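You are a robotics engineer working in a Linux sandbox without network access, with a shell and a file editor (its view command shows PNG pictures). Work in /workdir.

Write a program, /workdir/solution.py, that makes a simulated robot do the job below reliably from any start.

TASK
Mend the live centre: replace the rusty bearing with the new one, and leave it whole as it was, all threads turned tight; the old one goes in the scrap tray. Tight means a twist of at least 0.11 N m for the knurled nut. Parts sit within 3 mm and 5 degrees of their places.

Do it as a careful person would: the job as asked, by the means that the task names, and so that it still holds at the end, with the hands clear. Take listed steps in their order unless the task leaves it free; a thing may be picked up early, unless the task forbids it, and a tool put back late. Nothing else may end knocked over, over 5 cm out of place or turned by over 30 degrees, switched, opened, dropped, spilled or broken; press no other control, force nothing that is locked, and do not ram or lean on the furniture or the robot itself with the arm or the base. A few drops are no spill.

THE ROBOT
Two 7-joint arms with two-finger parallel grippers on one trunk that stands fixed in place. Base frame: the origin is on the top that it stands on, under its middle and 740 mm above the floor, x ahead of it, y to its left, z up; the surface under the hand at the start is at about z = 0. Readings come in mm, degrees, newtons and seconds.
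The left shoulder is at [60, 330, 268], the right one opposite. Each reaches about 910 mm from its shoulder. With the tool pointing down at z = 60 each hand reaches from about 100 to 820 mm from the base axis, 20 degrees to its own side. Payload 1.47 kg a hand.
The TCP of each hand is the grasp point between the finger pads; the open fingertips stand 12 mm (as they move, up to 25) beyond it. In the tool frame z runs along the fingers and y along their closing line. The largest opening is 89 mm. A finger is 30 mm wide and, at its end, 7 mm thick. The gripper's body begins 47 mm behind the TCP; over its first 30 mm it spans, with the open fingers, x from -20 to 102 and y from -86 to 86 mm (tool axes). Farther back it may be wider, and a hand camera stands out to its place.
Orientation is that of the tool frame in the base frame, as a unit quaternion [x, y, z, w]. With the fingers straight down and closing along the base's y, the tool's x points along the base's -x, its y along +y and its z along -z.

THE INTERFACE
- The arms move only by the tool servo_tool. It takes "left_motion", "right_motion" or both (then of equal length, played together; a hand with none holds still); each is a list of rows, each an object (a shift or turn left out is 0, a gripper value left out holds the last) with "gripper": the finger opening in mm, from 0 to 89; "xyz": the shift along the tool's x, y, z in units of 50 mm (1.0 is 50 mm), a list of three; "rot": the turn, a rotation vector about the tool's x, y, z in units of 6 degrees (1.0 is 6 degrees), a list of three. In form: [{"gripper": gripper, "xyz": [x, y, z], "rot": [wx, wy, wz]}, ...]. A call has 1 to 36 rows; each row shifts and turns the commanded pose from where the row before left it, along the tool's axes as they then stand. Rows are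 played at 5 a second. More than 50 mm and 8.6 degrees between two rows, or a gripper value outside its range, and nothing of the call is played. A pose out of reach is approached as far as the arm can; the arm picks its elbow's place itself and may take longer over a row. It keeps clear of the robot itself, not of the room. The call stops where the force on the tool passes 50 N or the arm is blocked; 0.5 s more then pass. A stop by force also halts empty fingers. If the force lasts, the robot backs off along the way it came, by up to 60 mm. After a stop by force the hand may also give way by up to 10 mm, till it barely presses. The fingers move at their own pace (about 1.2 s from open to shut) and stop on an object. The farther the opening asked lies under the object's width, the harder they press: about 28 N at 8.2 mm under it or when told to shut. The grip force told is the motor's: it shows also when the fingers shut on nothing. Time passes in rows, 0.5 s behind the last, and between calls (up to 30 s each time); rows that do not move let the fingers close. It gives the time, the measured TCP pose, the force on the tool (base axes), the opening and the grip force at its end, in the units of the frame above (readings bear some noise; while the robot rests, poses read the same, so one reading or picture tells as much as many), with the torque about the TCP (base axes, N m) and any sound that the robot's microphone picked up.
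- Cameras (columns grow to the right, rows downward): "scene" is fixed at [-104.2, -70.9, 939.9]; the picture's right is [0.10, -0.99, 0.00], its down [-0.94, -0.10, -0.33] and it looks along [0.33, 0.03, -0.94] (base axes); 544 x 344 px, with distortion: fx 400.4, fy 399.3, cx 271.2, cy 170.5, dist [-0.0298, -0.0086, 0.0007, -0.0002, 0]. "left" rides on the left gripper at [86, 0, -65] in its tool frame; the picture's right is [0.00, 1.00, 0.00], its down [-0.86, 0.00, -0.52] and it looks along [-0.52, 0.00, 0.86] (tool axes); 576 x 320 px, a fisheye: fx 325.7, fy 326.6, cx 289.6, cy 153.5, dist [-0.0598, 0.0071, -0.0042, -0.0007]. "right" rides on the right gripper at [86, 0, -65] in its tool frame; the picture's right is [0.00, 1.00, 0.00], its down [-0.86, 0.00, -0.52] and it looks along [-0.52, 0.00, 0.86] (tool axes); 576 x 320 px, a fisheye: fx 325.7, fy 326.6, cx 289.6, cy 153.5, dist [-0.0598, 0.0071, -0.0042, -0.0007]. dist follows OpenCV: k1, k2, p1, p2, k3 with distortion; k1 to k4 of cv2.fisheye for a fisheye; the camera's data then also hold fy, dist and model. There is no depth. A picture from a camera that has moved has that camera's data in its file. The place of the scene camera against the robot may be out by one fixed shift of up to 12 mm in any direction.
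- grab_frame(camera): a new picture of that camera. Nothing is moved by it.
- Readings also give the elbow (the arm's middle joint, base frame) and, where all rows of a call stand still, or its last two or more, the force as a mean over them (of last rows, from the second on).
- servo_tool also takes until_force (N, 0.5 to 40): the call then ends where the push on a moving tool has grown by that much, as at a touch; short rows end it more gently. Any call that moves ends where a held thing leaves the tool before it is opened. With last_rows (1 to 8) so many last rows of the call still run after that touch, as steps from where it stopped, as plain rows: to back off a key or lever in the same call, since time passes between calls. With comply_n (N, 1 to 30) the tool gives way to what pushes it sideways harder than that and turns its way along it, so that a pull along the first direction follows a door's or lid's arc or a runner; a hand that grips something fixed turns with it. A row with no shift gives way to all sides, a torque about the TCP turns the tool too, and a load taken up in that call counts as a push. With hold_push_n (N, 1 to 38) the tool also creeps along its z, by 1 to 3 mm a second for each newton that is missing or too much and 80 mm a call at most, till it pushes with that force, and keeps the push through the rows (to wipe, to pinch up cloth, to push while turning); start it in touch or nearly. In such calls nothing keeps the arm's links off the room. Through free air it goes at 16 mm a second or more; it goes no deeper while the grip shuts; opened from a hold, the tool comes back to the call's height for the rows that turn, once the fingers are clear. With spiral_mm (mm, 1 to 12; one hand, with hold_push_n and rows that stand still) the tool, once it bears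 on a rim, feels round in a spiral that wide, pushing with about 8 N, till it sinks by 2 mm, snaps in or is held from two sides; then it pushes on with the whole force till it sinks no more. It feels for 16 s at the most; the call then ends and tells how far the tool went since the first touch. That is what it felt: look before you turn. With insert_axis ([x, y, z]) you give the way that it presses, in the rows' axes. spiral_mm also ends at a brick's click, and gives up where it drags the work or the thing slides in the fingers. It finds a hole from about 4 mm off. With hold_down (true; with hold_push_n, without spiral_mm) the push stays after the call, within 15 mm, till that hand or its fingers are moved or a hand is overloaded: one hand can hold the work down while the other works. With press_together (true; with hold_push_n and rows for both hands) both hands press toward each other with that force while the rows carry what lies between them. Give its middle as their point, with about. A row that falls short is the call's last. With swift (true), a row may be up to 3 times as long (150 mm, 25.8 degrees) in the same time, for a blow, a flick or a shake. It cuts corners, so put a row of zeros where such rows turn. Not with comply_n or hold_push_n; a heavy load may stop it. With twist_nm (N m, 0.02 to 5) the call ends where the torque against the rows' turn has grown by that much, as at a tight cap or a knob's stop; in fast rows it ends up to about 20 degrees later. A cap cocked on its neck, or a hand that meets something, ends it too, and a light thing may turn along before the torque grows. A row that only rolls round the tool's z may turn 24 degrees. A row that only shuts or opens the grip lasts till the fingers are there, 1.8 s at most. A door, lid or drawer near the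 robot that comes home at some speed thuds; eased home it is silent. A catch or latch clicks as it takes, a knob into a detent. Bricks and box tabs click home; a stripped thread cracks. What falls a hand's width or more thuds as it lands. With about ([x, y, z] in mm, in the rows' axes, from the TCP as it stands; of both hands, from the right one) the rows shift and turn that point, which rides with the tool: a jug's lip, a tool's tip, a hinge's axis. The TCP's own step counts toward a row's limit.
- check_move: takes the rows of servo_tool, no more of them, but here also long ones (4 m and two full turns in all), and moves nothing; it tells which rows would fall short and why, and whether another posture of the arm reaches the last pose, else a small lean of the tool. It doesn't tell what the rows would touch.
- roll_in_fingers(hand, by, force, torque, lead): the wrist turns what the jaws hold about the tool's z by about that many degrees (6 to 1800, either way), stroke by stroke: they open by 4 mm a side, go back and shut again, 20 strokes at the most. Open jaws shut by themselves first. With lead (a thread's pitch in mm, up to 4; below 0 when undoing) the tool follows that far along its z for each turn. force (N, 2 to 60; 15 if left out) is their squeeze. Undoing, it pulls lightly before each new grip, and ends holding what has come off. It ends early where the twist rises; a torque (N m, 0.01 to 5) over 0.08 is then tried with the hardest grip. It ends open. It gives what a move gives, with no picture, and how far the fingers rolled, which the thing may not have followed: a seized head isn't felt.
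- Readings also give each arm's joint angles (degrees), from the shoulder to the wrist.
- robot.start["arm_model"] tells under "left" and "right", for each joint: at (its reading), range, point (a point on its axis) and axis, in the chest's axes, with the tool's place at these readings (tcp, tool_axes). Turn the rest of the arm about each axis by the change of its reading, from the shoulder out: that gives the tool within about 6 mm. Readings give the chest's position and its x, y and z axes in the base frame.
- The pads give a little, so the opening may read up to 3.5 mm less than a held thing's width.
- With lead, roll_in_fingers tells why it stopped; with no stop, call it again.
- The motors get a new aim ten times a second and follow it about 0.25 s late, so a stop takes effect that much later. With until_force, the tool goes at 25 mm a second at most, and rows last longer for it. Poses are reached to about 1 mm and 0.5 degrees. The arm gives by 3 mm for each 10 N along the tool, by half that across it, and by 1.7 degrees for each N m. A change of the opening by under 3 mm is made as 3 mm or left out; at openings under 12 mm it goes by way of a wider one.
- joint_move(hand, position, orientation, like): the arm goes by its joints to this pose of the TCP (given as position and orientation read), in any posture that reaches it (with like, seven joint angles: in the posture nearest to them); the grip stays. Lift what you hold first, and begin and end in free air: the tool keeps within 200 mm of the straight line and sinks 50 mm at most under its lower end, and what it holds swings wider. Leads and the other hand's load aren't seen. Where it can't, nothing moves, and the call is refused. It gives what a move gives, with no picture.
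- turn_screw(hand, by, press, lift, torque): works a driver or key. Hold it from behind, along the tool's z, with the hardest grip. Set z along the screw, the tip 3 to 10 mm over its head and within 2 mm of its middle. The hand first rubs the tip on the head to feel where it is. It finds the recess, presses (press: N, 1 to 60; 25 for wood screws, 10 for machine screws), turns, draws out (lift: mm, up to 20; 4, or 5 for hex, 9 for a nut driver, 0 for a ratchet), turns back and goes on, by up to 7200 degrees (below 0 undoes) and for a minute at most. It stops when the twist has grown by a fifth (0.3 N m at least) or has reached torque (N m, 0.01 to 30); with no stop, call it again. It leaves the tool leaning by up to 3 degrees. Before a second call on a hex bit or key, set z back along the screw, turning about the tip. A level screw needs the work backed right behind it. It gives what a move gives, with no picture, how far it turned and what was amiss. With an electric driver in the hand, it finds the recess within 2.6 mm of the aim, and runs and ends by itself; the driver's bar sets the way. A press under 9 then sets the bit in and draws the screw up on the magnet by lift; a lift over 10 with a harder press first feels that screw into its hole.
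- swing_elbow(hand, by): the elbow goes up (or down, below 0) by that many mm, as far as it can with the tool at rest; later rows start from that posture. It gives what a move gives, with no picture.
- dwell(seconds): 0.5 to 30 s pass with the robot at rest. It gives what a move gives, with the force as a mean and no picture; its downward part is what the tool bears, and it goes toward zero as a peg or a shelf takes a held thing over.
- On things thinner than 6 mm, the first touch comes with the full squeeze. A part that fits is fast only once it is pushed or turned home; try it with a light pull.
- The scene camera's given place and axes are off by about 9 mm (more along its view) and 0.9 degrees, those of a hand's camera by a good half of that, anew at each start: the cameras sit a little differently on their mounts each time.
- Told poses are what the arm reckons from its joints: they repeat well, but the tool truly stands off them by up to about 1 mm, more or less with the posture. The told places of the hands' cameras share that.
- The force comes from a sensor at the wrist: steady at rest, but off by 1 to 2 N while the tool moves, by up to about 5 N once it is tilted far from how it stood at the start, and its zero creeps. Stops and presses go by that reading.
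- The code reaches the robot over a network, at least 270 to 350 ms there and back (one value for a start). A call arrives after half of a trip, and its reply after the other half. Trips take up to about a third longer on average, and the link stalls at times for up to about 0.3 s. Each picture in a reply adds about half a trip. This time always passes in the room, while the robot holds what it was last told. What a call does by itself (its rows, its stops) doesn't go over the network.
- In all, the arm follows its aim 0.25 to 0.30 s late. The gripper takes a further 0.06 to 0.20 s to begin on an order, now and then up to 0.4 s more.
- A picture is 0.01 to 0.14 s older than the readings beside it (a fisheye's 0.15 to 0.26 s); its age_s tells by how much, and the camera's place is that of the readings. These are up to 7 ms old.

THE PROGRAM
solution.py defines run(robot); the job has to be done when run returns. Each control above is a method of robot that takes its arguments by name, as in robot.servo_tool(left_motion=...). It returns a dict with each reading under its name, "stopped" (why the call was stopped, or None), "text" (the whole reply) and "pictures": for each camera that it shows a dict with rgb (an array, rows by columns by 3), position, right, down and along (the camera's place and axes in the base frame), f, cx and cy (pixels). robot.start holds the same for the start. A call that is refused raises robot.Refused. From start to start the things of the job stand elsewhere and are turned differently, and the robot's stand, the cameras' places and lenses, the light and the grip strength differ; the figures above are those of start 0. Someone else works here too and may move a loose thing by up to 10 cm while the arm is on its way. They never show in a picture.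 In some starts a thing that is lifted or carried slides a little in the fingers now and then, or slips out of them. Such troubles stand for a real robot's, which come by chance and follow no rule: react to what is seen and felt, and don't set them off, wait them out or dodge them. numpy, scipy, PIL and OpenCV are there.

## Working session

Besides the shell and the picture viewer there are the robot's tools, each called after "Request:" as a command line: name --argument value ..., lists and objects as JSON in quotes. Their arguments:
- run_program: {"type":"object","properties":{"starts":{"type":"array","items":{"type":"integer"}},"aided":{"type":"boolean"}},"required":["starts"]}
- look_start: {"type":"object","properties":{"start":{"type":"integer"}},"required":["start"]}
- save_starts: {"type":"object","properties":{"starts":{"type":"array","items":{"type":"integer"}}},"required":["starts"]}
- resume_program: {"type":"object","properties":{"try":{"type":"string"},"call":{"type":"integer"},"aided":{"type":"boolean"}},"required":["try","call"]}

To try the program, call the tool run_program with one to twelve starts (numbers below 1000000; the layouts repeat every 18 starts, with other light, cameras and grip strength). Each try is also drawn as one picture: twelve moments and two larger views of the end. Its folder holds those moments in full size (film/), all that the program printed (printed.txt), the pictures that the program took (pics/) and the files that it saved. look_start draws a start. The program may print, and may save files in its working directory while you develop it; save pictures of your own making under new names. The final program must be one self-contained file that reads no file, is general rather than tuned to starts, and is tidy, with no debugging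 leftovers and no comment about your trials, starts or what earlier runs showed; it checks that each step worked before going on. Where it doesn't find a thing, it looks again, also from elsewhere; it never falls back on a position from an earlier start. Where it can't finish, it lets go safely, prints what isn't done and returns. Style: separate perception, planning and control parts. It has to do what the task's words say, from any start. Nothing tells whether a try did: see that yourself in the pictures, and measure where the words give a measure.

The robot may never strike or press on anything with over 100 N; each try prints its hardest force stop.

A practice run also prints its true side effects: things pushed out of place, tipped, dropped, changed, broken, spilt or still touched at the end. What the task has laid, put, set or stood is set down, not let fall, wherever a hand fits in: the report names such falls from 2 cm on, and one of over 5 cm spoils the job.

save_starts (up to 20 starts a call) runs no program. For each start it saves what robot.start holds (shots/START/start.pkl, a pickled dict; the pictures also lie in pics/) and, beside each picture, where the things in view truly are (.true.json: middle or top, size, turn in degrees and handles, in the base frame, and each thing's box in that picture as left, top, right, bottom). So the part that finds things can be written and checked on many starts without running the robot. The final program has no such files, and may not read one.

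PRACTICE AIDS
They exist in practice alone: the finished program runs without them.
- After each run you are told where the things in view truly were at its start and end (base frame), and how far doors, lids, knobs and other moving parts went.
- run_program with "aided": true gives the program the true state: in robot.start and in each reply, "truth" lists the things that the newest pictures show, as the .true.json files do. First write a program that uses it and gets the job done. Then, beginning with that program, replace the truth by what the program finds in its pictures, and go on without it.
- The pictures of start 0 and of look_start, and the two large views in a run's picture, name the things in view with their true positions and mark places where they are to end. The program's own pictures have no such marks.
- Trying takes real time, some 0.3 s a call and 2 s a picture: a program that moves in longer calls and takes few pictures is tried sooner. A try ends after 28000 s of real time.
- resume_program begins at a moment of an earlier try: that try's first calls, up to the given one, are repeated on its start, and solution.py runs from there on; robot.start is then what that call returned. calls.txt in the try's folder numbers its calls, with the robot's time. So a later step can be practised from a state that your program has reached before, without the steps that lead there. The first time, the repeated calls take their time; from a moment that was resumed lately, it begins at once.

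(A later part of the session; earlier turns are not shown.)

```bash
cd /workdir && cat src/e_job.py
```

```text
# ======================================================================================
# The job
# ======================================================================================

SURVEY_HEIGHT = 400
HOVER = 60             # height of the fingertips while the hand looks at a loose part
ABOVE_TIP = TIP_TOP + 9
WELL_SEEN, FAINTLY_SEEN = 0.78, 0.5
SNUG_TORQUE, TIGHT_TORQUE, LEAST_TORQUE = 0.08, 0.20, 0.15


class GiveUp(Exception):
    """The job can't be finished."""


class Job:
    def __init__(self, robot):
        self.robot = robot
        self.arms = [Arm(robot, name) for name in ('left', 'right')]
        self.plan = self.worker = self.active = None
        self.lean = 0.0
        self.lost = {}       # part -> the place where it was last known to be
        self.missed = set()  # parts that the fingers looked for on the spindle in vain
        self.overview = []   # pictures of the whole bench
        self.steps = [('find the live centre and the scrap tray', self.survey),
                      ('measure the spindle', self.measure_spindle),
                      ('find the new bearing', self.find_new),
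                      *((f'take off the {part.name}', lambda part=part: self.strip(part)) for part in (NUT, CONE, SEALED, SLEEVE)),
                      ('lay the rusty bearing in the scrap tray', self.scrap),
                      *((f'fit the {part.name}', lambda part=part: self.fit(part)) for part in (NEW, SLEEVE, SEALED, CONE)),
                      ('screw the knurled nut tight', self.fasten),
                      ('see that the rusty bearing lies in the tray', self.check_tray)]

    def run(self):
        try:
            while self.steps:
                self.attempt(*self.steps[0])
                self.steps.pop(0)
        except GiveUp as reason:
            print(f'Stopped: {reason}. Not done: {"; ".join(name for name, _ in self.steps)}.')
        else:
            print('The live centre is mended and the rusty bearing lies in the scrap tray.')
        finally:
            self.withdraw()

    def attempt(self, name, step, tries=8):
        """Each step starts from what is known to be where, so it can simply be tried again."""
        for _ in range(tries):
            try:
                return step()
            except (Setback, self.robot.Refused) as setback:
                print(f'Trying to {name}: {setback}.')
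                self.back_off(isinstance(setback, Slipped))
        raise GiveUp(f'could not {name}')

    def back_off(self, slipped):
        """After a setback: note a lost part, and rise clear of whatever the hand is at."""
        arm = self.active
        if arm is None:
            return
        if slipped:
            part = arm.hold.part
            self.lost[part] = arm.held_place
            self.plan.loose.pop(part, None)
            arm.open(approach_opening(part))
        try:
            self.rise(arm)
        except Slipped:
            self.back_off(True)
        except Setback as setback:
            print(f'Backing off: {setback}.')

    def rise(self, arm):
        """Straight up till fingers and held part are above the spindle, if near it, else above the loose parts."""
        lowest = min(arm.tcp[2] - finger_reach(arm.opening), arm.held_bottom if arm.hold else math.inf)
        height = ABOVE_TIP if level_distance(arm.tcp, self.plan.stand.middle) < 70 else HOVER
        if lowest < height - 3:
            if arm.hold and arm.lower(lowest - height, step=4, force=20):
                self.lost[arm.hold.part] = arm.held_place
                arm.open(approach_opening(arm.hold.part))
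                return self.rise(arm)
            arm.move(arm.aimed if arm.hold else arm.aimed.shifted((height - lowest) * UP))

    def withdraw(self):
        """Leave with empty hands, clear of everything."""
        arm = self.active
        for _ in range(3):
            try:
                if arm and arm.hold:
                    self.lay_aside(arm)
                if arm:
                    self.rise(arm)
                    self.go(arm, [arm.linkage.home])
                return
            except (Setback, GiveUp, self.robot.Refused) as setback:
                self.back_off(isinstance(setback, Slipped))

    # ---- getting about

    def other(self, arm):
        return self.arms[1 - self.arms.index(arm)]

    def go(self, arm, poses, above=0.0):
        """Travel to the first of the poses that the robot can get to, stopping `above` it. Returns that pose."""
        self.use(arm)
        for pose in poses:
            stop = pose.shifted(above * UP)
            for legs, _ in zip(self.plan.routes(arm.linkage, arm.aimed, stop, float(arm.opening), arm.hold), range(3)):
                if arm.can_pass([*legs[0], *legs[1], stop, pose]):
                    try:
                        arm.follow(legs)
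                    except Stopped:
                        self.plan.dead_ends.append(pose)
                        raise
                    return pose
        raise Setback(f'the {arm.name} hand finds no way to where it is needed')

    def use(self, arm):
        """Make this the arm that moves: the other one is folded up and swung out of its way."""
        if arm is self.active and not arm.parked:
            return
        idle = self.other(arm)
        if not idle.parked:
            if idle is self.active:
                self.go(idle, [idle.linkage.home])
            idle.assume(folded_posture(idle.linkage.home_swing))
            idle.assume(folded_posture(self.plan.parking_swing(idle.linkage)))
            idle.parked, self.plan.parked_hand = True, idle.tcp
        if arm.parked:
            arm.assume(folded_posture(arm.linkage.home_swing))
            arm.assume(ready_posture(arm.linkage.home_swing))
            arm.parked = False
        self.active = arm
        if arm is not self.worker and not arm.camera.calibrated:
            with suppress(Setback):
                self.study_stand(arm)

    def arm_for(self, point, preferred):
        """The preferred arm if it reaches a thing lying at this point, else the one that does best."""
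        def slack(arm):
            return min(arm.linkage.slack_above(point, height) for height in (25, 85))

        return preferred if slack(preferred) > 3 else max(self.arms, key=slack)

    def view_of(self, arm, target, height, heading=None):
        self.go(arm, self.plan.viewpoints(arm.linkage, arm.pose, target, height, heading, float(arm.opening)))
        return arm.look()

    # ---- finding things

    def survey(self):
        """Look round from above with both hands, map the bench and choose the arm that does the work."""
        bench, views = BenchMap(), []
        for arm in self.arms:
            arm.open(FULL_OPENING)
            views += self.look_round(arm, arm.pose.at_height(SURVEY_HEIGHT))
        for view in views:
            bench.add(view)
        plate, plate_score = bench.find_rectangle(views, 'grey', PLATE_TOP, PLATE_SIZE)
        tray, tray_score = bench.find_rectangle(views, 'red', TRAY_TOP / 2, TRAY_SIZE)
        if min(plate_score, tray_score) < 0.45:
            for arm in self.arms:
                arm.move(arm.pose.shifted(40 * unit((arm.linkage.shoulder - arm.tcp) * (1, 1, 0)) * (level_distance(arm.tcp, arm.linkage.shoulder) > 300)))
            raise Setback('the live centre or the tray is not in sight')
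        self.plan = Planner(bench, Stand(plate.middle, plate.angle), tray, [arm.linkage.shoulder for arm in self.arms])
        self.overview = views
        able = [arm for arm in self.arms if self.plan.working_lean(arm.linkage) is not None]
        if not able:
            raise GiveUp('neither hand has room at the spindle')
        self.worker = min(able, key=lambda arm: abs(level_distance(arm.linkage.shoulder, plate.middle) - 430))

    @staticmethod
    def look_round(arm, pose):
        """Pictures all round, taken while the hand turns on the spot."""
        outward = float(bearing_of(pose.tcp - arm.linkage.shoulder))
        arm.move(replace(pose, heading=arm.pose.heading))
        views = []
        for twist in arm.winding * np.array([120, 60, 0, -60, -120]):
            with suppress(Stopped):  # a picture from short of the pose serves as well
                arm.move(Pose(pose.tcp, outward + twist))
            views.append(arm.look())
        return views

    def study_stand(self, arm):
        """Look at the stand from all round, from high up and then from close by. Its place, which is
        returned, is fitted together with the mount of this arm's camera."""
        stand, stack, views, sense = self.plan.stand, self.plan.stack, [], arm.winding
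        outward = float(bearing_of(stand.middle - arm.linkage.shoulder))
        for height, span, twists in ((260, 24, (110, 0, -110)), (150, 8, (-110, -40, 110, 40))):
            views += [self.view_of(arm, stand.middle, height, outward + sense * twist) for twist in twists]
            fits = [(view, *align_stand(view, stand, stack, span)) for view in views]
            sightings = [(view, seen) for view, seen, quality in fits if quality > 0.45]
            if len(sightings) < 0.65 * len(views):
                raise Setback('the live centre is not recognised from close by')
            stand, quality = calibrate(arm.camera, sightings, stack)
        if quality < 0.5:
            raise Setback('the pictures of the live centre do not agree')
        return stand

    def measure_spindle(self):
        self.use(self.worker)
        self.plan.stand = self.study_stand(self.worker)
        self.lean = self.plan.working_lean(self.worker.linkage)
        if self.lean is None:
            raise GiveUp('the hand has no room at the spindle')

    def find_new(self):
        place, quality = best_of(find_lying(view, NEW, self.plan) for view in self.overview)
        if quality < WELL_SEEN:
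            place = self.search_bench(NEW, self.plan.stand.middle)
        if place is None:
            raise Setback('the new bearing is nowhere to be seen')
        self.plan.loose[NEW] = place

    def spot(self, view, part, **where):
        """The likeliest place of a loose part in a picture, upright or not, and its quality."""
        place, quality = find_lying(view, part, self.plan, **where)
        if quality < 0.88:
            other, other_quality = find_lying(view, part, self.plan, resting_axes(part), **where)
            if other_quality > quality + 0.06:
                return other, other_quality
        return place, quality

    def inspect(self, part, guess):
        """Look closely at a guessed place, from two sides unless the part plainly stands there. Returns place and quality."""
        arm = self.arm_for(guess.middle, self.active)
        views = [self.view_of(arm, guess.middle, 150)]
        place, quality = self.spot(views[0], part, near=guess.middle, within=45)
        if quality < FAINTLY_SEEN or quality > 0.88 and place.tilt < 3:
            return place, quality
        twist = arm.linkage.twist(arm.tcp, arm.pose.heading)
        views.append(self.view_of(arm, place.middle, 150, arm.pose.heading - math.copysign(100, twist)))
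        starts = [guess, place, self.spot(views[1], part, near=guess.middle, within=45)[0]]
        return best_of(fit_lying(views, part, start, TUMBLED_SPREAD, self.plan) for start in starts if start)

    def search_views(self, point):
        """Pictures of the bench in a widening search about a point."""
        for height in (200, 300):
            arm = self.arm_for(point, self.active)
            outward = float(bearing_of(point - arm.linkage.shoulder))
            for twist in sorted((-120, 0, 120), key=lambda t: abs(t - arm.linkage.twist(arm.tcp, arm.pose.heading))):
                yield self.view_of(arm, point, height, outward + twist)
        for arm in (self.active, self.other(self.active)):
            for swing in (45, -10):
                tcp = at_height(arm.linkage.shoulder + 360 * direction(arm.linkage.inward * swing), SURVEY_HEIGHT)
                if self.plan.to_wall(tcp) > 100:
                    pose = self.go(arm, [Pose(tcp, arm.linkage.inward * swing)])
                    yield from self.look_round(arm, pose)

    def search_bench(self, part, point):
        """The place of a part on the bench, or None. A doubtful find counts only once the search is over."""
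        finds = []
        for view in self.search_views(point):
            for _ in range(2):
                guess, quality = self.spot(view, part, apart_from=[old for old, _ in finds])
                if quality < FAINTLY_SEEN + 0.1:
                    break
                try:
                    place, quality = self.inspect(part, guess)
                except Setback:
                    place, quality = guess, 0.0
                if quality > WELL_SEEN:
                    return place
                finds.append((guess.middle, (place, quality)))
        place, quality = best_of(fit for _, fit in finds)
        return place if quality > FAINTLY_SEEN + 0.1 else None

    def find(self, part):
        """Find a part that is not where it was known to be: on the spindle or anywhere on the bench."""
        plan, last = self.plan, self.lost[part]
        self.active.open(FULL_OPENING)
        if part in plan.stack:
            plan.stack.remove(part)
        by_spindle = level_distance(last.middle, plan.stand.middle) < (130 if last.middle[2] > SHOULDER_TOP else 25)
        on_shaft = by_spindle and part not in self.missed and self.see_on_shaft(part)
        place = None if on_shaft else self.search_bench(part, last.middle)
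        if place:
            plan.loose[part] = part.oriented(place, last)
        elif by_spindle:
            plan.stack.append(part)
        else:
            raise Setback(f'the {part.name} is nowhere to be seen')
        self.missed.discard(part)
        del self.lost[part]

    def see_on_shaft(self, part):
        """The place of the part on the spindle if it is seen there, else None. Bare steel can pass for the spindle itself."""
        arm, stand = self.worker, self.plan.stand
        place, quality = find_on_shaft(self.view_of(arm, stand.middle, 165), part, stand)
        return place if quality > (0.62 if part.colour == 'steel' else 0.35) else None

    def find_tray(self, arm):
        """See where the tray is now; it may have been moved."""
        plan = self.plan
        for height, turn in ((170, None), (260, 0), (260, 120), (260, -120)):
            heading = None if turn is None else float(bearing_of(plan.tray.middle - arm.linkage.shoulder)) + turn
            view = self.view_of(arm, plan.tray.middle, height, heading)
            tray, score = plan.bench.find_rectangle([view], 'red', TRAY_TOP / 2, TRAY_SIZE, near=plan.tray.middle)
            if score > 0.3:
                plan.tray = tray
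            if score > 0.55:
                return
        raise Setback('the tray is not in sight')

    # ---- taking and laying

    def pick(self, part, preferred):
        """Take a loose part off the bench, with the preferred arm if it reaches. Returns the arm."""
< truncated lines 311-395 >
...Take the topmost part off the spindle."""
        arm, plan = self.worker, self.plan
        self.use(arm)
        arm.open(approach_opening(part))
        hold = grasp_hold(part, self.lean)
        pose = self.go(arm, plan.spindle_poses(arm.linkage, arm.pose, hold, part.seat), above=ABOVE_TIP + 6 - part.seat)
        place, quality = find_on_shaft(arm.look(), part, plan.stand)
        if quality > FAINTLY_SEEN and place.middle[2] - part.height / 2 > part.seat + (2.5 if part is NUT else 6):
            pose = hold.pose_for(at_height(place.middle if place.tilt > 6 else plan.stand.middle, place.middle[2]), pose.heading, pose.lean)
            hold = hold_from(part, place, pose) if place.tilt > 6 else hold
        arm.settle(pose.at_height(arm.aimed.tcp[2]))
        if arm.lower(arm.aimed.tcp[2] - pose.tcp[2], step=4, force=6) and arm.tcp[2] > pose.tcp[2] + 2.5:
            self.lost[part] = part.seated(plan.stand.middle)
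            raise Setback(f'the fingers met something on their way to the {part.name}')
        zero = arm.force
        try:
            self.grip_on_spindle(arm, hold)
        except Setback:
            self.lost[part] = part.seated(plan.stand.middle)
            self.missed.add(part)
            raise
        if part is NUT:
            self.unscrew(arm, pose.tcp[2] - hold.pose_for(NUT.seated(plan.stand.middle).middle, 0, self.lean).tcp[2])
        arm.hold, _ = learn_hold(arm.look(), arm.hold, plan.stand)
        plan.stack.remove(part)
        for _ in range(5):
            if not arm.lower(arm.held_bottom - ABOVE_TIP, step=4, force=14):
                return
            arm.yield_sideways(zero)
        plan.stack.append(part)
        arm.open(approach_opening(part))
        raise Setback(f'the {part.name} sticks on the spindle')

    def in_hand(self, part, preferred):
        """Get the part into a hand from wherever it is. Returns the arm."""
        arm = self.active
        if arm.hold and arm.hold.part is not part:
            self.lay_aside(arm)
        if arm.hold:
            return arm
        if part in self.lost:
            self.find(part)
        if part in self.plan.stack:
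            self.lift_off(part)
            return self.worker
        return self.pick(part, preferred)

    def bring_to_worker(self, part):
        """Get the part into the worker's hand, held so that it can go on the spindle."""
        for _ in range(5):
            arm = self.in_hand(part, self.worker)
            self.check_hold(arm)
            if arm is self.worker and self.holds_well(arm):
                return
            self.lay_aside(arm)
        raise Setback(f'the {part.name} does not come to sit well in the fingers')

    def holds_well(self, arm):
        part = arm.hold.part
        offset = arm.hold.place.middle - grasp_hold(part, self.lean).place.middle
        return (not arm.hold.by_faces and abs(arm.hold.upright_lean - self.lean) < 4
                and abs(offset[0]) < 6 and -3 < offset[2] < 0.45 * min(part.height, 20))

    # ---- the steps

    def strip(self, part):
        """Take a part off the spindle and see it standing on the mat, out of the way."""
        plan = self.plan
        for _ in range(4):
            if part in self.lost:
                self.find(part)
            place = plan.loose.get(part)
            if place and place.tilt < 8 and level_distance(place.middle, plan.stand.middle) > 60 + part.radius:
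                return
            self.lay_aside(self.in_hand(part, self.worker))
        raise Setback(f'the {part.name} does not come to stand on the mat')

    def scrap(self):
        """Set the rusty bearing down in the tray, by way of the mat and the other arm if need be."""
        plan = self.plan
        for _ in range(4):
            taker = self.tray_arm()
            arm = self.in_hand(RUSTY, taker)
            if arm is taker:
                self.find_tray(arm)
                poses = plan.tray_layings(arm.linkage, arm.pose, arm.hold)
                if poses:
                    pose = self.go(arm, poses, above=HOVER)
                    tray, score = plan.bench.find_rectangle([arm.look()], 'red', TRAY_TOP / 2, TRAY_SIZE, near=plan.tray.middle)
                    if score < 0.2 or tray.distance(arm.held_place.middle) > -RUSTY.radius - 4:
                        continue
                    self.set_down(arm, pose)
                    if RUSTY in self.lost:
                        self.find(RUSTY)
                    if self.in_tray():
                        return
                    continue
            self.lay_aside(arm, taker=self.tray_arm(), near=(plan.stand.middle + plan.tray.middle) / 2)
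        raise Setback('the rusty bearing does not come to lie in the tray')

    def tray_arm(self):
        """The arm that reaches well into the tray, the worker if it does."""
        tray = self.plan.tray
        spots = tray.middle + grid(around(40, 5), around(40, 5), [0])
        spots = spots[tray.distance(spots) < -RUSTY.radius - 20]
        slack = {arm: np.minimum(arm.linkage.slack_above(spots, 30), arm.linkage.slack_above(spots, 90)).max() for arm in self.arms}
        return self.worker if slack[self.worker] > 12 else max(slack, key=slack.get)

    def in_tray(self):
        place = self.plan.loose.get(RUSTY)
        return place is not None and place.middle[2] < TRAY_TOP and self.plan.tray.distance(place.middle) < -10

    def check_tray(self):
        arm = self.active
        arm.open(FULL_OPENING)
        self.find_tray(self.arm_for(self.plan.tray.middle, arm))
        place, quality = find_lying(self.active.look(), RUSTY, self.plan, near=self.plan.tray.middle, within=90)
        if quality > FAINTLY_SEEN:
            self.plan.loose[RUSTY] = place
        else:
            self.plan.loose.pop(RUSTY, None)
            self.lost[RUSTY] = Place(self.plan.tray.middle, UP)
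            self.find(RUSTY)
        if not self.in_tray():
            self.scrap()

    def line_up(self, part):
        """Hold the part upright just over the tip of the spindle, both measured in the same picture."""
        arm, plan = self.worker, self.plan
        self.bring_to_worker(part)
        pose = self.go(arm, plan.spindle_poses(arm.linkage, arm.pose, arm.hold, part.seat), above=ABOVE_TIP - part.seat)
        view = self.check_hold(arm)
        if not self.holds_well(arm):
            raise Setback(f'the {part.name} has shifted in the fingers')
        seen, quality = align_stand(view, plan.stand, plan.stack, 2)
        ahead = direction(pose.heading)
        axis = plan.stand.middle + 0.5 * (quality > 0.4) * ahead * ((seen.middle - plan.stand.middle) @ ahead)
        arm.settle(arm.hold.pose_for(at_height(axis, TIP_TOP + 5 + part.height / 2), pose.heading, arm.hold.upright_lean))

    def thread_on(self, arm, depth):
        """Lower the held part along the spindle till its underside bears at about this height. Where it
        catches on an edge, lean on that and step the way it pushes; on a flat, try a little to each side."""
        zero, home, part = arm.force, arm.aimed, arm.hold.part
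        nudges = (size * direction(home.heading + angle) for size in (1.8, 3.4) for angle in (0.0, 180, 90, 270))
        for _ in range(24):
            touched = arm.lower(arm.held_bottom - depth + 4, step=1.25)
            if arm.held_bottom > depth + 1.5 or not touched:
                self.check_hold(arm)
            if touched and arm.held_bottom < depth + 1.5:
                return
            if arm.held_bottom < depth + 1.5 or abs(arm.hold.upright_lean - home.lean) > 9:
                break
            arm.feel([arm.aimed.shifted(-1.2 * UP)], 1)
            push = arm.force - zero
            if np.hypot(*push[:2]) > 0.6:
                arm.feel([arm.aimed.shifted(0.8 * unit(push * (1, 1, 0))).at_height(arm.tcp[2] + 0.6)], 1)
            elif push[2] > 1.5:
                nudge = next(nudges, None)
                if nudge is None:
                    break
                arm.feel([arm.aimed.shifted(3.5 * UP), home.shifted(nudge).at_height(arm.aimed.tcp[2] + 3.5)], 1.5)
        met_no_thread = part is NUT and arm.held_bottom < depth - 2
        self.rise(arm)
        self.lay_aside(arm)
        if met_no_thread and NUT in self.plan.loose:
            self.plan.loose[NUT] = Place(self.plan.loose[NUT].middle, -UP)
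            raise Setback('the nut is upside down')
        raise Setback(f'the {part.name} does not go down the spindle')

    def fit(self, part):
        arm = self.worker
        self.line_up(part)
        self.thread_on(arm, part.seat)
        arm.open(approach_opening(part))
        self.plan.stack.append(part)
        self.rise(arm)
        place, quality = find_on_shaft(arm.look(), part, self.plan.stand)
        if quality > WELL_SEEN and place.middle[2] - part.height / 2 > part.seat + 6:
            raise Setback(f'the {part.name} is not down on its seat')

    # ---- the nut

    def nut_pose(self, heading, rise):
        """The pose that holds the nut when it stands this far above its seat."""
        return grasp_hold(NUT, self.lean).pose_for(NUT.seated(self.plan.stand.middle).middle + rise * UP, heading, self.lean)

    def turn_nut(self, arm, turn, turn_step=8.4, **options):
        """Turn the held nut about the spindle (anticlockwise above zero), following the thread.
        Returns how far the hand turned, and whether it was stopped."""
        start, before = arm.aimed, arm.pose.heading
        middle = start.tcp + start.axes @ arm.hold.place.middle
        shares = np.linspace(0, turn, math.ceil(abs(turn) / min(turn_step, 8.0)) + 1)[1:]
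        stopped = arm.feel([arm.hold.pose_for(middle + share / 360 * THREAD_PITCH * UP, start.heading + share, start.lean)
                            for share in shares], 5, **options)
        return turn / 2 + wrap(arm.pose.heading - before - turn / 2), stopped

    def regrip_nut(self, arm, heading, rise):
        arm.open(NUT.width + 9)
        goal = self.nut_pose(heading, rise)
        turn = arm.linkage.twist(goal.tcp, heading) - arm.linkage.twist(arm.tcp, arm.aimed.heading)
        arm.follow([[self.nut_pose(heading - left, rise) for left in np.linspace(turn, 0, math.ceil(abs(turn) / 8) + 2)[1:]]])
        if level_distance(arm.tcp, goal.tcp) > 0.7:
            arm.settle(goal)
        self.grip_on_spindle(arm, grasp_hold(NUT, self.lean))

    def nut_is_caught(self, arm):
        """A light pull tells whether the thread holds the nut."""
        start, height = arm.aimed, arm.tcp[2]
        caught = arm.lower(-5, force=4.5) or arm.tcp[2] < height + 2
        if caught:
            arm.feel([start], 2)
        return caught

    def nut_window(self, arm):
        window = self.plan.spindle_window(arm.linkage, NUT, self.lean)
        return window[0], window[-1]

    def unscrew(self, arm, rise):
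        """Turn the nut off stroke by stroke; it ends held and free."""
        first, last = self.nut_window(arm)
        while rise < THREAD_LENGTH + 3 * THREAD_PITCH:
            if rise > THREAD_LENGTH - 2 * THREAD_PITCH and not self.nut_is_caught(arm):
                return
            if wrap(arm.pose.heading - (first + last) / 2) > (first - last) / 2 + 10:
                self.regrip_nut(arm, first, min(rise, THREAD_LENGTH))
            turned, _ = self.turn_nut(arm, last - first)
            rise += max(turned, 20) / 360 * THREAD_PITCH
        arm.open(approach_opening(NUT))
        raise Setback('the nut does not come off')

    def fasten(self):
        """Start the nut on its thread, run it down and turn it tight."""
        arm, plan = self.worker, self.plan
        if NUT not in plan.stack or NUT in self.lost:
            self.line_up(NUT)
            self.thread_on(arm, NUT.seat + THREAD_LENGTH - 0.3)
            arm.feel([arm.aimed.shifted(-1.0 * UP)], 1)
            plan.stack.append(NUT)
            rise = float(THREAD_LENGTH)
        else:
            rise = self.nut_rise()
            arm.open(approach_opening(NUT))
            pose = self.go(arm, plan.spindle_poses(arm.linkage, arm.pose, grasp_hold(NUT, self.lean), NUT.seat + rise), above=25)
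            arm.lower(25, step=2.5, force=6)
            arm.shut_on(grasp_hold(NUT, self.lean))
        try:
            self.run_down(arm, rise)
            torque = self.tighten(arm)
        finally:
            arm.open(NUT.width + 12)
        self.rise(arm)
        rise = self.nut_rise()
        if torque < LEAST_TORQUE or rise > 2.5:
            raise Setback(f'the nut took {torque:.2f} N m and stands {rise:.1f} mm above its seat')
        print(f'The nut was turned tight with {torque:.2f} N m.')

    def nut_rise(self):
        """How far the nut is seen to stand above its seat."""
        place = self.see_on_shaft(NUT) or self.see_on_shaft(NUT)
        if place is None:
            self.lost[NUT] = NUT.seated(self.plan.stand.middle)
            raise Setback('the nut is not seen on the spindle')
        return float(np.clip(place.middle[2] - NUT.height / 2 - NUT.seat, 0, THREAD_LENGTH + 3))

    def run_down(self, arm, rise):
        """Turn the nut down its thread till it is snug."""
        first, last = self.nut_window(arm)
        caught, total = False, 0.0
        while total < (THREAD_LENGTH / THREAD_PITCH + 3) * 360:
            turn = (first - last) / 2 - wrap(arm.pose.heading - (first + last) / 2)
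            turned, stopped = self.turn_nut(arm, min(turn, -5), twist_nm=SNUG_TORQUE)
            total -= min(turned, -20)
            rise = max(0.0, rise + turned / 360 * THREAD_PITCH)
            if stopped and rise < 2 * THREAD_PITCH:
                return
            if not caught and total > 170:
                caught = self.nut_is_caught(arm)
                if not caught:
                    rise = THREAD_LENGTH
                    arm.lower(7)
                    arm.feel([arm.aimed.shifted(-1.0 * UP)], 1)
                    if total > 900:
                        self.lost[NUT] = NUT.seated(self.plan.stand.middle)
                        raise Setback('the nut does not catch its thread')
                    self.turn_nut(arm, last - first)
                    continue
            self.regrip_nut(arm, last, rise)
        raise Setback('the nut does not come snug')

    def tighten(self, arm):
        """Turn on in small steps, reading the torque at rest after each. Returns the highest reading."""
        first, last = self.nut_window(arm)
        best = 0.0
        for _ in range(3):
            self.regrip_nut(arm, min(last, (first + last) / 2 + 30), 0.0)
            zero = arm.torque[2]
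            for _ in range(20):
                self.turn_nut(arm, -3 if best < 0.1 else -1.5)
                best = max(best, float(arm.torque[2] - zero))
                if best >= TIGHT_TORQUE:
                    return best
            if best >= LEAST_TORQUE:
                break
        return best


def run(robot):
    Job(robot).run()
```

```bash
cd /workdir && sed -n 308,398p src/e_job.py
```

```text
    def pick(self, part, preferred):
        """Take a loose part off the bench, with the preferred arm if it reaches. Returns the arm."""
        plan = self.plan
        for _ in range(6):
            place = plan.loose[part]
            arm = self.arm_for(place.middle, preferred)
            self.use(arm)
            arm.open(approach_opening(part))
            pose = self.go(arm, plan.grasps(arm.linkage, arm.pose, part, place, self.lean if arm is self.worker else 0.0), above=HOVER)
            seen = self.see_again(arm.look(), part, place)
            if seen is None:
                self.lost[part] = plan.loose.pop(part)
                raise Setback(f'the {part.name} is no longer where it was')
            plan.loose[part] = seen
            if level_distance(seen.middle, place.middle) < 4:
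                self.take(arm, part, pose.shifted(seen.middle - place.middle))
                return arm
        raise Setback(f'the {part.name} does not stay put')

    def take(self, arm, part, pose):
        """From above the pose, go down round the loose part, shut the fingers and lift it."""
        plan, place = self.plan, self.plan.loose[part]
        arm.open(approach_opening(hold_from(part, place, pose)))
        arm.settle(pose.shifted(max(part.depth(place.axis) + part.depth(-place.axis) + 5, TRAY_TOP + 2) * UP), tolerance=0.7)
        if arm.lower(arm.aimed.tcp[2] - pose.tcp[2], step=2.5, force=5) and arm.tcp[2] > pose.tcp[2] + 2.5:
            plan.dead_ends.append(pose)
            raise Setback(f'the fingers met something on their way to the {part.name}')
        arm.shut_on(hold_from(part, place, arm.pose))
        del plan.loose[part]
        arm.hold, _ = learn_hold(arm.look(), arm.hold, plan.stand)
        self.rise(arm)

    def see_again(self, view, part, place):
        """A fresh fix of a part that was last seen at this place."""
        if place.tilt >= 8:
            seen, quality = fit_lying([view], part, place, (2, 2, 1, 2, 2, 2), self.plan)
            return seen if quality > FAINTLY_SEEN - 0.1 else None
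        for within, least in ((10, FAINTLY_SEEN + 0.1), (160, WELL_SEEN)):
            seen, quality = find_lying(view, part, self.plan, near=place.middle, within=within)
            if quality > least:
                return seen
        return None

    def check_hold(self, arm):
        """See how the part sits in the fingers now. Returns the picture."""
        view = arm.look()
        hold, quality = find_in_hand(view, arm.hold, self.plan.stand)
        if quality > 0.3:
            arm.hold = hold
        return view

    def set_down(self, arm, pose):
        """Lower the held part from above the pose till it bears on the floor, let go and rise."""
        floor = (pose.tcp + pose.axes @ arm.hold.place.middle)[2] - arm.hold.part.depth(pose.axes @ arm.hold.place.axis)
        self.check_hold(arm)
        part = arm.hold.part
        touched = arm.lower(arm.held_bottom - floor - 10, step=5, force=5) or arm.lower(16)
        if arm.held_bottom > floor + 4:
            self.check_hold(arm)
        if not touched or arm.held_bottom > floor + (6 if abs(pose.lean) < 25 else 18):
            self.plan.blocked.append(arm.held_place.middle)
            raise Setback(f'the {part.name} did not come down on a free floor')
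        released = self.lost[part] = arm.held_place
        arm.open(approach_opening(part))
        self.rise(arm)
        standing = Place(at_height(released.middle, floor + part.height / 2), UP)
        seen = self.see_again(arm.look(), part, standing) if released.tilt < 22 else None
        if seen:
            self.plan.loose[part] = seen
            del self.lost[part]

    def lay_aside(self, arm, taker=None, near=None):
        """Set the held part on a free spot of the mat that the taker, by default the worker, reaches."""
        near = self.plan.stand.middle if near is None else near
        poses = self.plan.free_layings(arm.linkage, arm.pose, arm.hold, [(taker or self.worker).linkage], near)
        self.set_down(arm, self.go(arm, poses, above=HOVER))

    def grip_on_spindle(self, arm, hold):
        """Shut the fingers on a part of the stack. They centre on it, which tells where the axis lies along their closing line."""
        zero, stand = arm.force, self.plan.stand
        arm.shut_on(hold)
        arm.yield_sideways(zero)
        closing = direction(arm.pose.heading + 90)
        self.plan.stand = replace(stand, middle=stand.middle + 0.4 * closing * np.clip((arm.tcp - stand.middle) @ closing, -1.5, 1.5))

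    def lift_off(self, part):
        """Take the topmost part off the spindle."""
        arm, plan = self.worker, self.plan
        self.use(arm)
        arm.open(approach_opening(part))
```

```bash
cd /workdir && cat src/a_model.py
```

```text
"""Mend the live centre: strip it, scrap the rusty bearing, rebuild it with the new one.

The file has five parts: the model of the things, perception, planning, control and the job.
Lengths are in mm, angles in degrees, forces in N and torques in N m.
"""
import math
from contextlib import suppress
from dataclasses import dataclass, replace

import cv2
import numpy as np
from scipy.optimize import least_squares
from scipy.spatial.transform import Rotation

# ======================================================================================
# Model: the things of the job and the hand
# ======================================================================================

UP = np.array([0.0, 0.0, 1.0])


def unit(vector):
    return vector / np.maximum(np.linalg.norm(vector, axis=-1, keepdims=True), 1e-9)


def wrap(angle):
    return (angle + 180) % 360 - 180


def direction(angle):
    """Level unit vector(s) at the given compass angle(s)."""
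    angle = np.radians(angle)
    return np.stack([np.cos(angle), np.sin(angle), np.zeros_like(angle)], -1)


def bearing_of(vector):
    """Compass angle(s) of the given vector(s)."""
    return np.degrees(np.arctan2(vector[..., 1], vector[..., 0]))


def at_height(point, height):
    return np.array([point[0], point[1], height], float)


def level_distance(a, b):
    return np.linalg.norm((np.asarray(a)[..., :2] - np.asarray(b)[..., :2]), axis=-1)


def turn_matrix(rotation_vector):
    return cv2.Rodrigues(np.radians(np.asarray(rotation_vector, float)))[0]


def axes_along(axis):
    """The shortest turn that takes the vertical to the given axis."""
    hinge = np.cross(UP, axis)
    hinge = unit(hinge) if np.linalg.norm(hinge) > 1e-6 else np.array([1.0, 0.0, 0.0])
    return turn_matrix(hinge * math.degrees(math.acos(np.clip(axis[2], -1, 1))))


@dataclass(frozen=True)
class Place:
    """Where a round part is: its middle and the direction of its axis."""
    middle: np.ndarray
    axis: np.ndarray

    @property
    def tilt(self):
        return math.degrees(math.acos(np.clip(self.axis[2], -1, 1)))


@dataclass(frozen=True)
class Outline:
    """Points on the sharp rims of a body, each with its tangent and the normals of the two faces
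    that meet there. A point is 'sure' to show while a face with a telling colour is in view."""
    points: np.ndarray
    tangents: np.ndarray
    normals: np.ndarray
    sure: np.ndarray

    @staticmethod
    def of_profile(profile, count=24):
        """From the corners (radius, height, colour of the next face) of a turned body, top first."""
        radial = direction(np.arange(count) * 360 / count)
        faces = [(unit((a[1] - b[1]) * radial + (b[0] - a[0]) * UP), a[2] is not None)
                 for a, b in zip(profile, profile[1:])]
        rims = []
        for index, (radius, height, _) in enumerate(profile):
            meeting = faces[max(index - 1, 0)], faces[min(index, len(faces) - 1)]
            rims.append(Outline(radius * radial + height * UP, np.cross(UP, radial),
                                np.stack([face[0] for face in meeting], 1),
                                np.tile([face[1] for face in meeting], (count, 1))))
        return Outline.join([rim for rim, corner in zip(rims, profile) if corner[0] > 0])

    @staticmethod
    def join(outlines):
        return Outline(*(np.concatenate(arrays) for arrays in
                         zip(*((o.points, o.tangents, o.normals, o.sure) for o in outlines))))

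    def moved(self, shift, axes=np.eye(3)):
        return Outline(self.points @ axes.T + shift, self.tangents @ axes.T, self.normals @ axes.T, self.sure)

    def only(self, keep):
        return Outline(self.points[keep], self.tangents[keep], self.normals[keep], self.sure[keep])


class Part:
    """A round part of the live centre. Its own frame lies in its middle, z along its axis."""

    def __init__(self, name, width, seat, colour, profile, tips=2.0, symmetric=True, one_way=False):
        self.name, self.width, self.seat, self.colour = name, width, seat, colour
        self.tips = tips            # how far above its underside the fingertips end
        self.symmetric = symmetric  # it looks the same from both ends
        self.one_way = one_way      # it fits only the right way up
        self.radius = width / 2
        self.height = profile[0][1]
        self.profile = [(radius, height - self.height / 2, face) for radius, height, face in profile]
        self.outline = Outline.of_profile(self.profile)
        radial, share = direction(np.arange(18) * 20.0), np.tile([[0.25], [0.5], [0.75]], (6, 1))
        faces = [(a, b) for a, b in zip(self.profile, self.profile[1:]) if a[2]]
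        self.skin = np.concatenate([(a[0] + share * (b[0] - a[0])) * radial + (a[1] + share * (b[1] - a[1])) * UP for a, b in faces])
        self.skin_normals = np.concatenate([unit((a[1] - b[1]) * radial + (b[0] - a[0]) * UP) for a, b in faces])

    def depth(self, axis):
        """How far its lowest point lies under its middle when its axis points this way."""
        side = math.sqrt(max(0.0, 1 - axis[2] ** 2))
        return max(radius * side - height * axis[2] for radius, height, _ in self.profile)

    def oriented(self, place, last):
        """Where looks don't tell its ends apart, it is taken to point the way nearest to how it last did."""
        turned = self.symmetric and self.one_way and place.axis @ last.axis < 0
        return Place(place.middle, -place.axis) if turned else place

    def seated(self, spindle):
        return Place(at_height(spindle, self.seat + self.height / 2), UP)


def ring_profile(bore, radius, height, face, wall):
    return [(bore, height, face), (radius, height, wall), (radius, 0, face), (bore, 0, None)]


NEW = Part('new bearing', 32, 50, 'steel', ring_profile(7.8, 15.8, 12, 'steel', None))
RUSTY = Part('rusty bearing', 32, 50, 'rust', ring_profile(7.8, 15.7, 12, 'rust', 'rust'))
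SLEEVE = Part('brass sleeve', 24, 62, 'brass', ring_profile(7.8, 11.9, 14, 'brass', 'brass'))
SEALED = Part('sealed bearing', 35, 76, 'blue',
              [(7.5, 11, None), (10.2, 11, 'blue'), (15, 11, None), (17.5, 11, None),
               (17.5, 0, None), (15, 0, 'blue'), (10.2, 0, None), (7.5, 0, None)])
CONE = Part('steel cone', 57, 51, 'steel',
            [(7.8, 47, 'steel'), (17.6, 47, None), (28.5, 27.7, None), (28.5, 0, 'steel'), (18, 0, None)],
            tips=4.0, symmetric=False, one_way=True)
NUT = Part('knurled nut', 27, 99, 'black', ring_profile(5.8, 13.1, 16, 'black', 'black'), tips=2.5, one_way=True)

# The fixed stand: plate, bolts, flange, collar and shaft. Solids are (radius, bottom, top).
PLATE_SIZE, PLATE_TOP = (124, 96), 10
BOLTS, BOLT_RADIUS, BOLT_TOP = (50, 36), 5.5, 14
FLANGE_RADIUS, COLLAR_RADIUS = 32, 22
STAND_SOLIDS = [(FLANGE_RADIUS, 10, 14), (COLLAR_RADIUS, 14, 50), (7.5, 50, 98), (5, 98, 111.5)]
SHOULDER_TOP, TIP_TOP = 98, 111.5
THREAD_PITCH, THREAD_LENGTH = 1.5, 10
TRAY_SIZE, TRAY_FLOOR, TRAY_TOP = (140, 100), 4, 28

FULL_OPENING = 89
COLUMN_RADIUS = 68  # the robot keeps this far from the axis of its columns
FINGER_HALF_WIDTH = 15
CAMERA_OFFSET = 86


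def finger_reach(opening):
    """How far the fingertips stand beyond the TCP: the fingers ride on swinging links."""
    return math.sqrt(55 ** 2 - (35.465 - (FULL_OPENING - opening) / 2) ** 2) - 30.04


def tool_axes(heading, lean=0.0):
    """Axes of a hand that points down with its camera toward `heading`. It leans about its closing
    line, the camera's side rising for a lean above zero."""
    level = direction(np.asarray(heading, float))
    cos, sin = (f(np.radians(lean))[..., None] for f in (np.cos, np.sin))
    x, z = cos * level + sin * UP, sin * level - cos * UP
    return np.stack([x, np.cross(z, x), z], -1)


@dataclass(frozen=True)
class Pose:
    """A pose of the hand with its closing line level."""
    tcp: np.ndarray
    heading: float
    lean: float = 0.0

    @property
    def axes(self):
        return tool_axes(self.heading, self.lean)

    def shifted(self, shift):
        return replace(self, tcp=self.tcp + shift)

    def at_height(self, height):
        return replace(self, tcp=at_height(self.tcp, height))

    def is_like(self, other):
        return (abs(wrap(self.heading - other.heading)) <= 15 and abs(self.lean - other.lean) <= 8
                and np.linalg.norm(self.tcp - other.tcp) <= 45)


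@dataclass(frozen=True)
class Hold:
    """A part in the fingers. `place` is where it is in the tool frame, `sight` where the camera sees it."""
    part: Part
    place: Place
    sight: Place = None

    @property
    def by_faces(self):
        """Whether the fingers press on its two faces instead of across its width."""
        return abs(self.place.axis[1]) > 0.7

    @property
    def width(self):
        return self.part.height if self.by_faces else self.part.width

    @property
    def upright_lean(self):
        """The lean of the hand at which the part stands upright; zero where no lean does that."""
        return 0.0 if self.by_faces else math.degrees(math.atan2(self.place.axis[0], -self.place.axis[2]))

    def pose_for(self, middle, heading, lean):
        """The pose of the hand that puts the middle of the part at the given point."""
        return Pose(middle - tool_axes(heading, lean) @ self.place.middle, heading, lean)


@dataclass(frozen=True)
class Rectangle:
    middle: np.ndarray
    angle: float
    size: tuple

    def distance(self, points):
        """Level distance from its border, below zero inside."""
        offset = np.asarray(points)[..., :2] - self.middle[:2]
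        sides = direction(np.array([self.angle, self.angle + 90.0]))[:, :2]
        excess = np.abs(offset @ sides.T) - np.array(self.size) / 2
        return np.linalg.norm(np.maximum(excess, 0), axis=-1) + np.minimum(excess.max(-1), 0)
```

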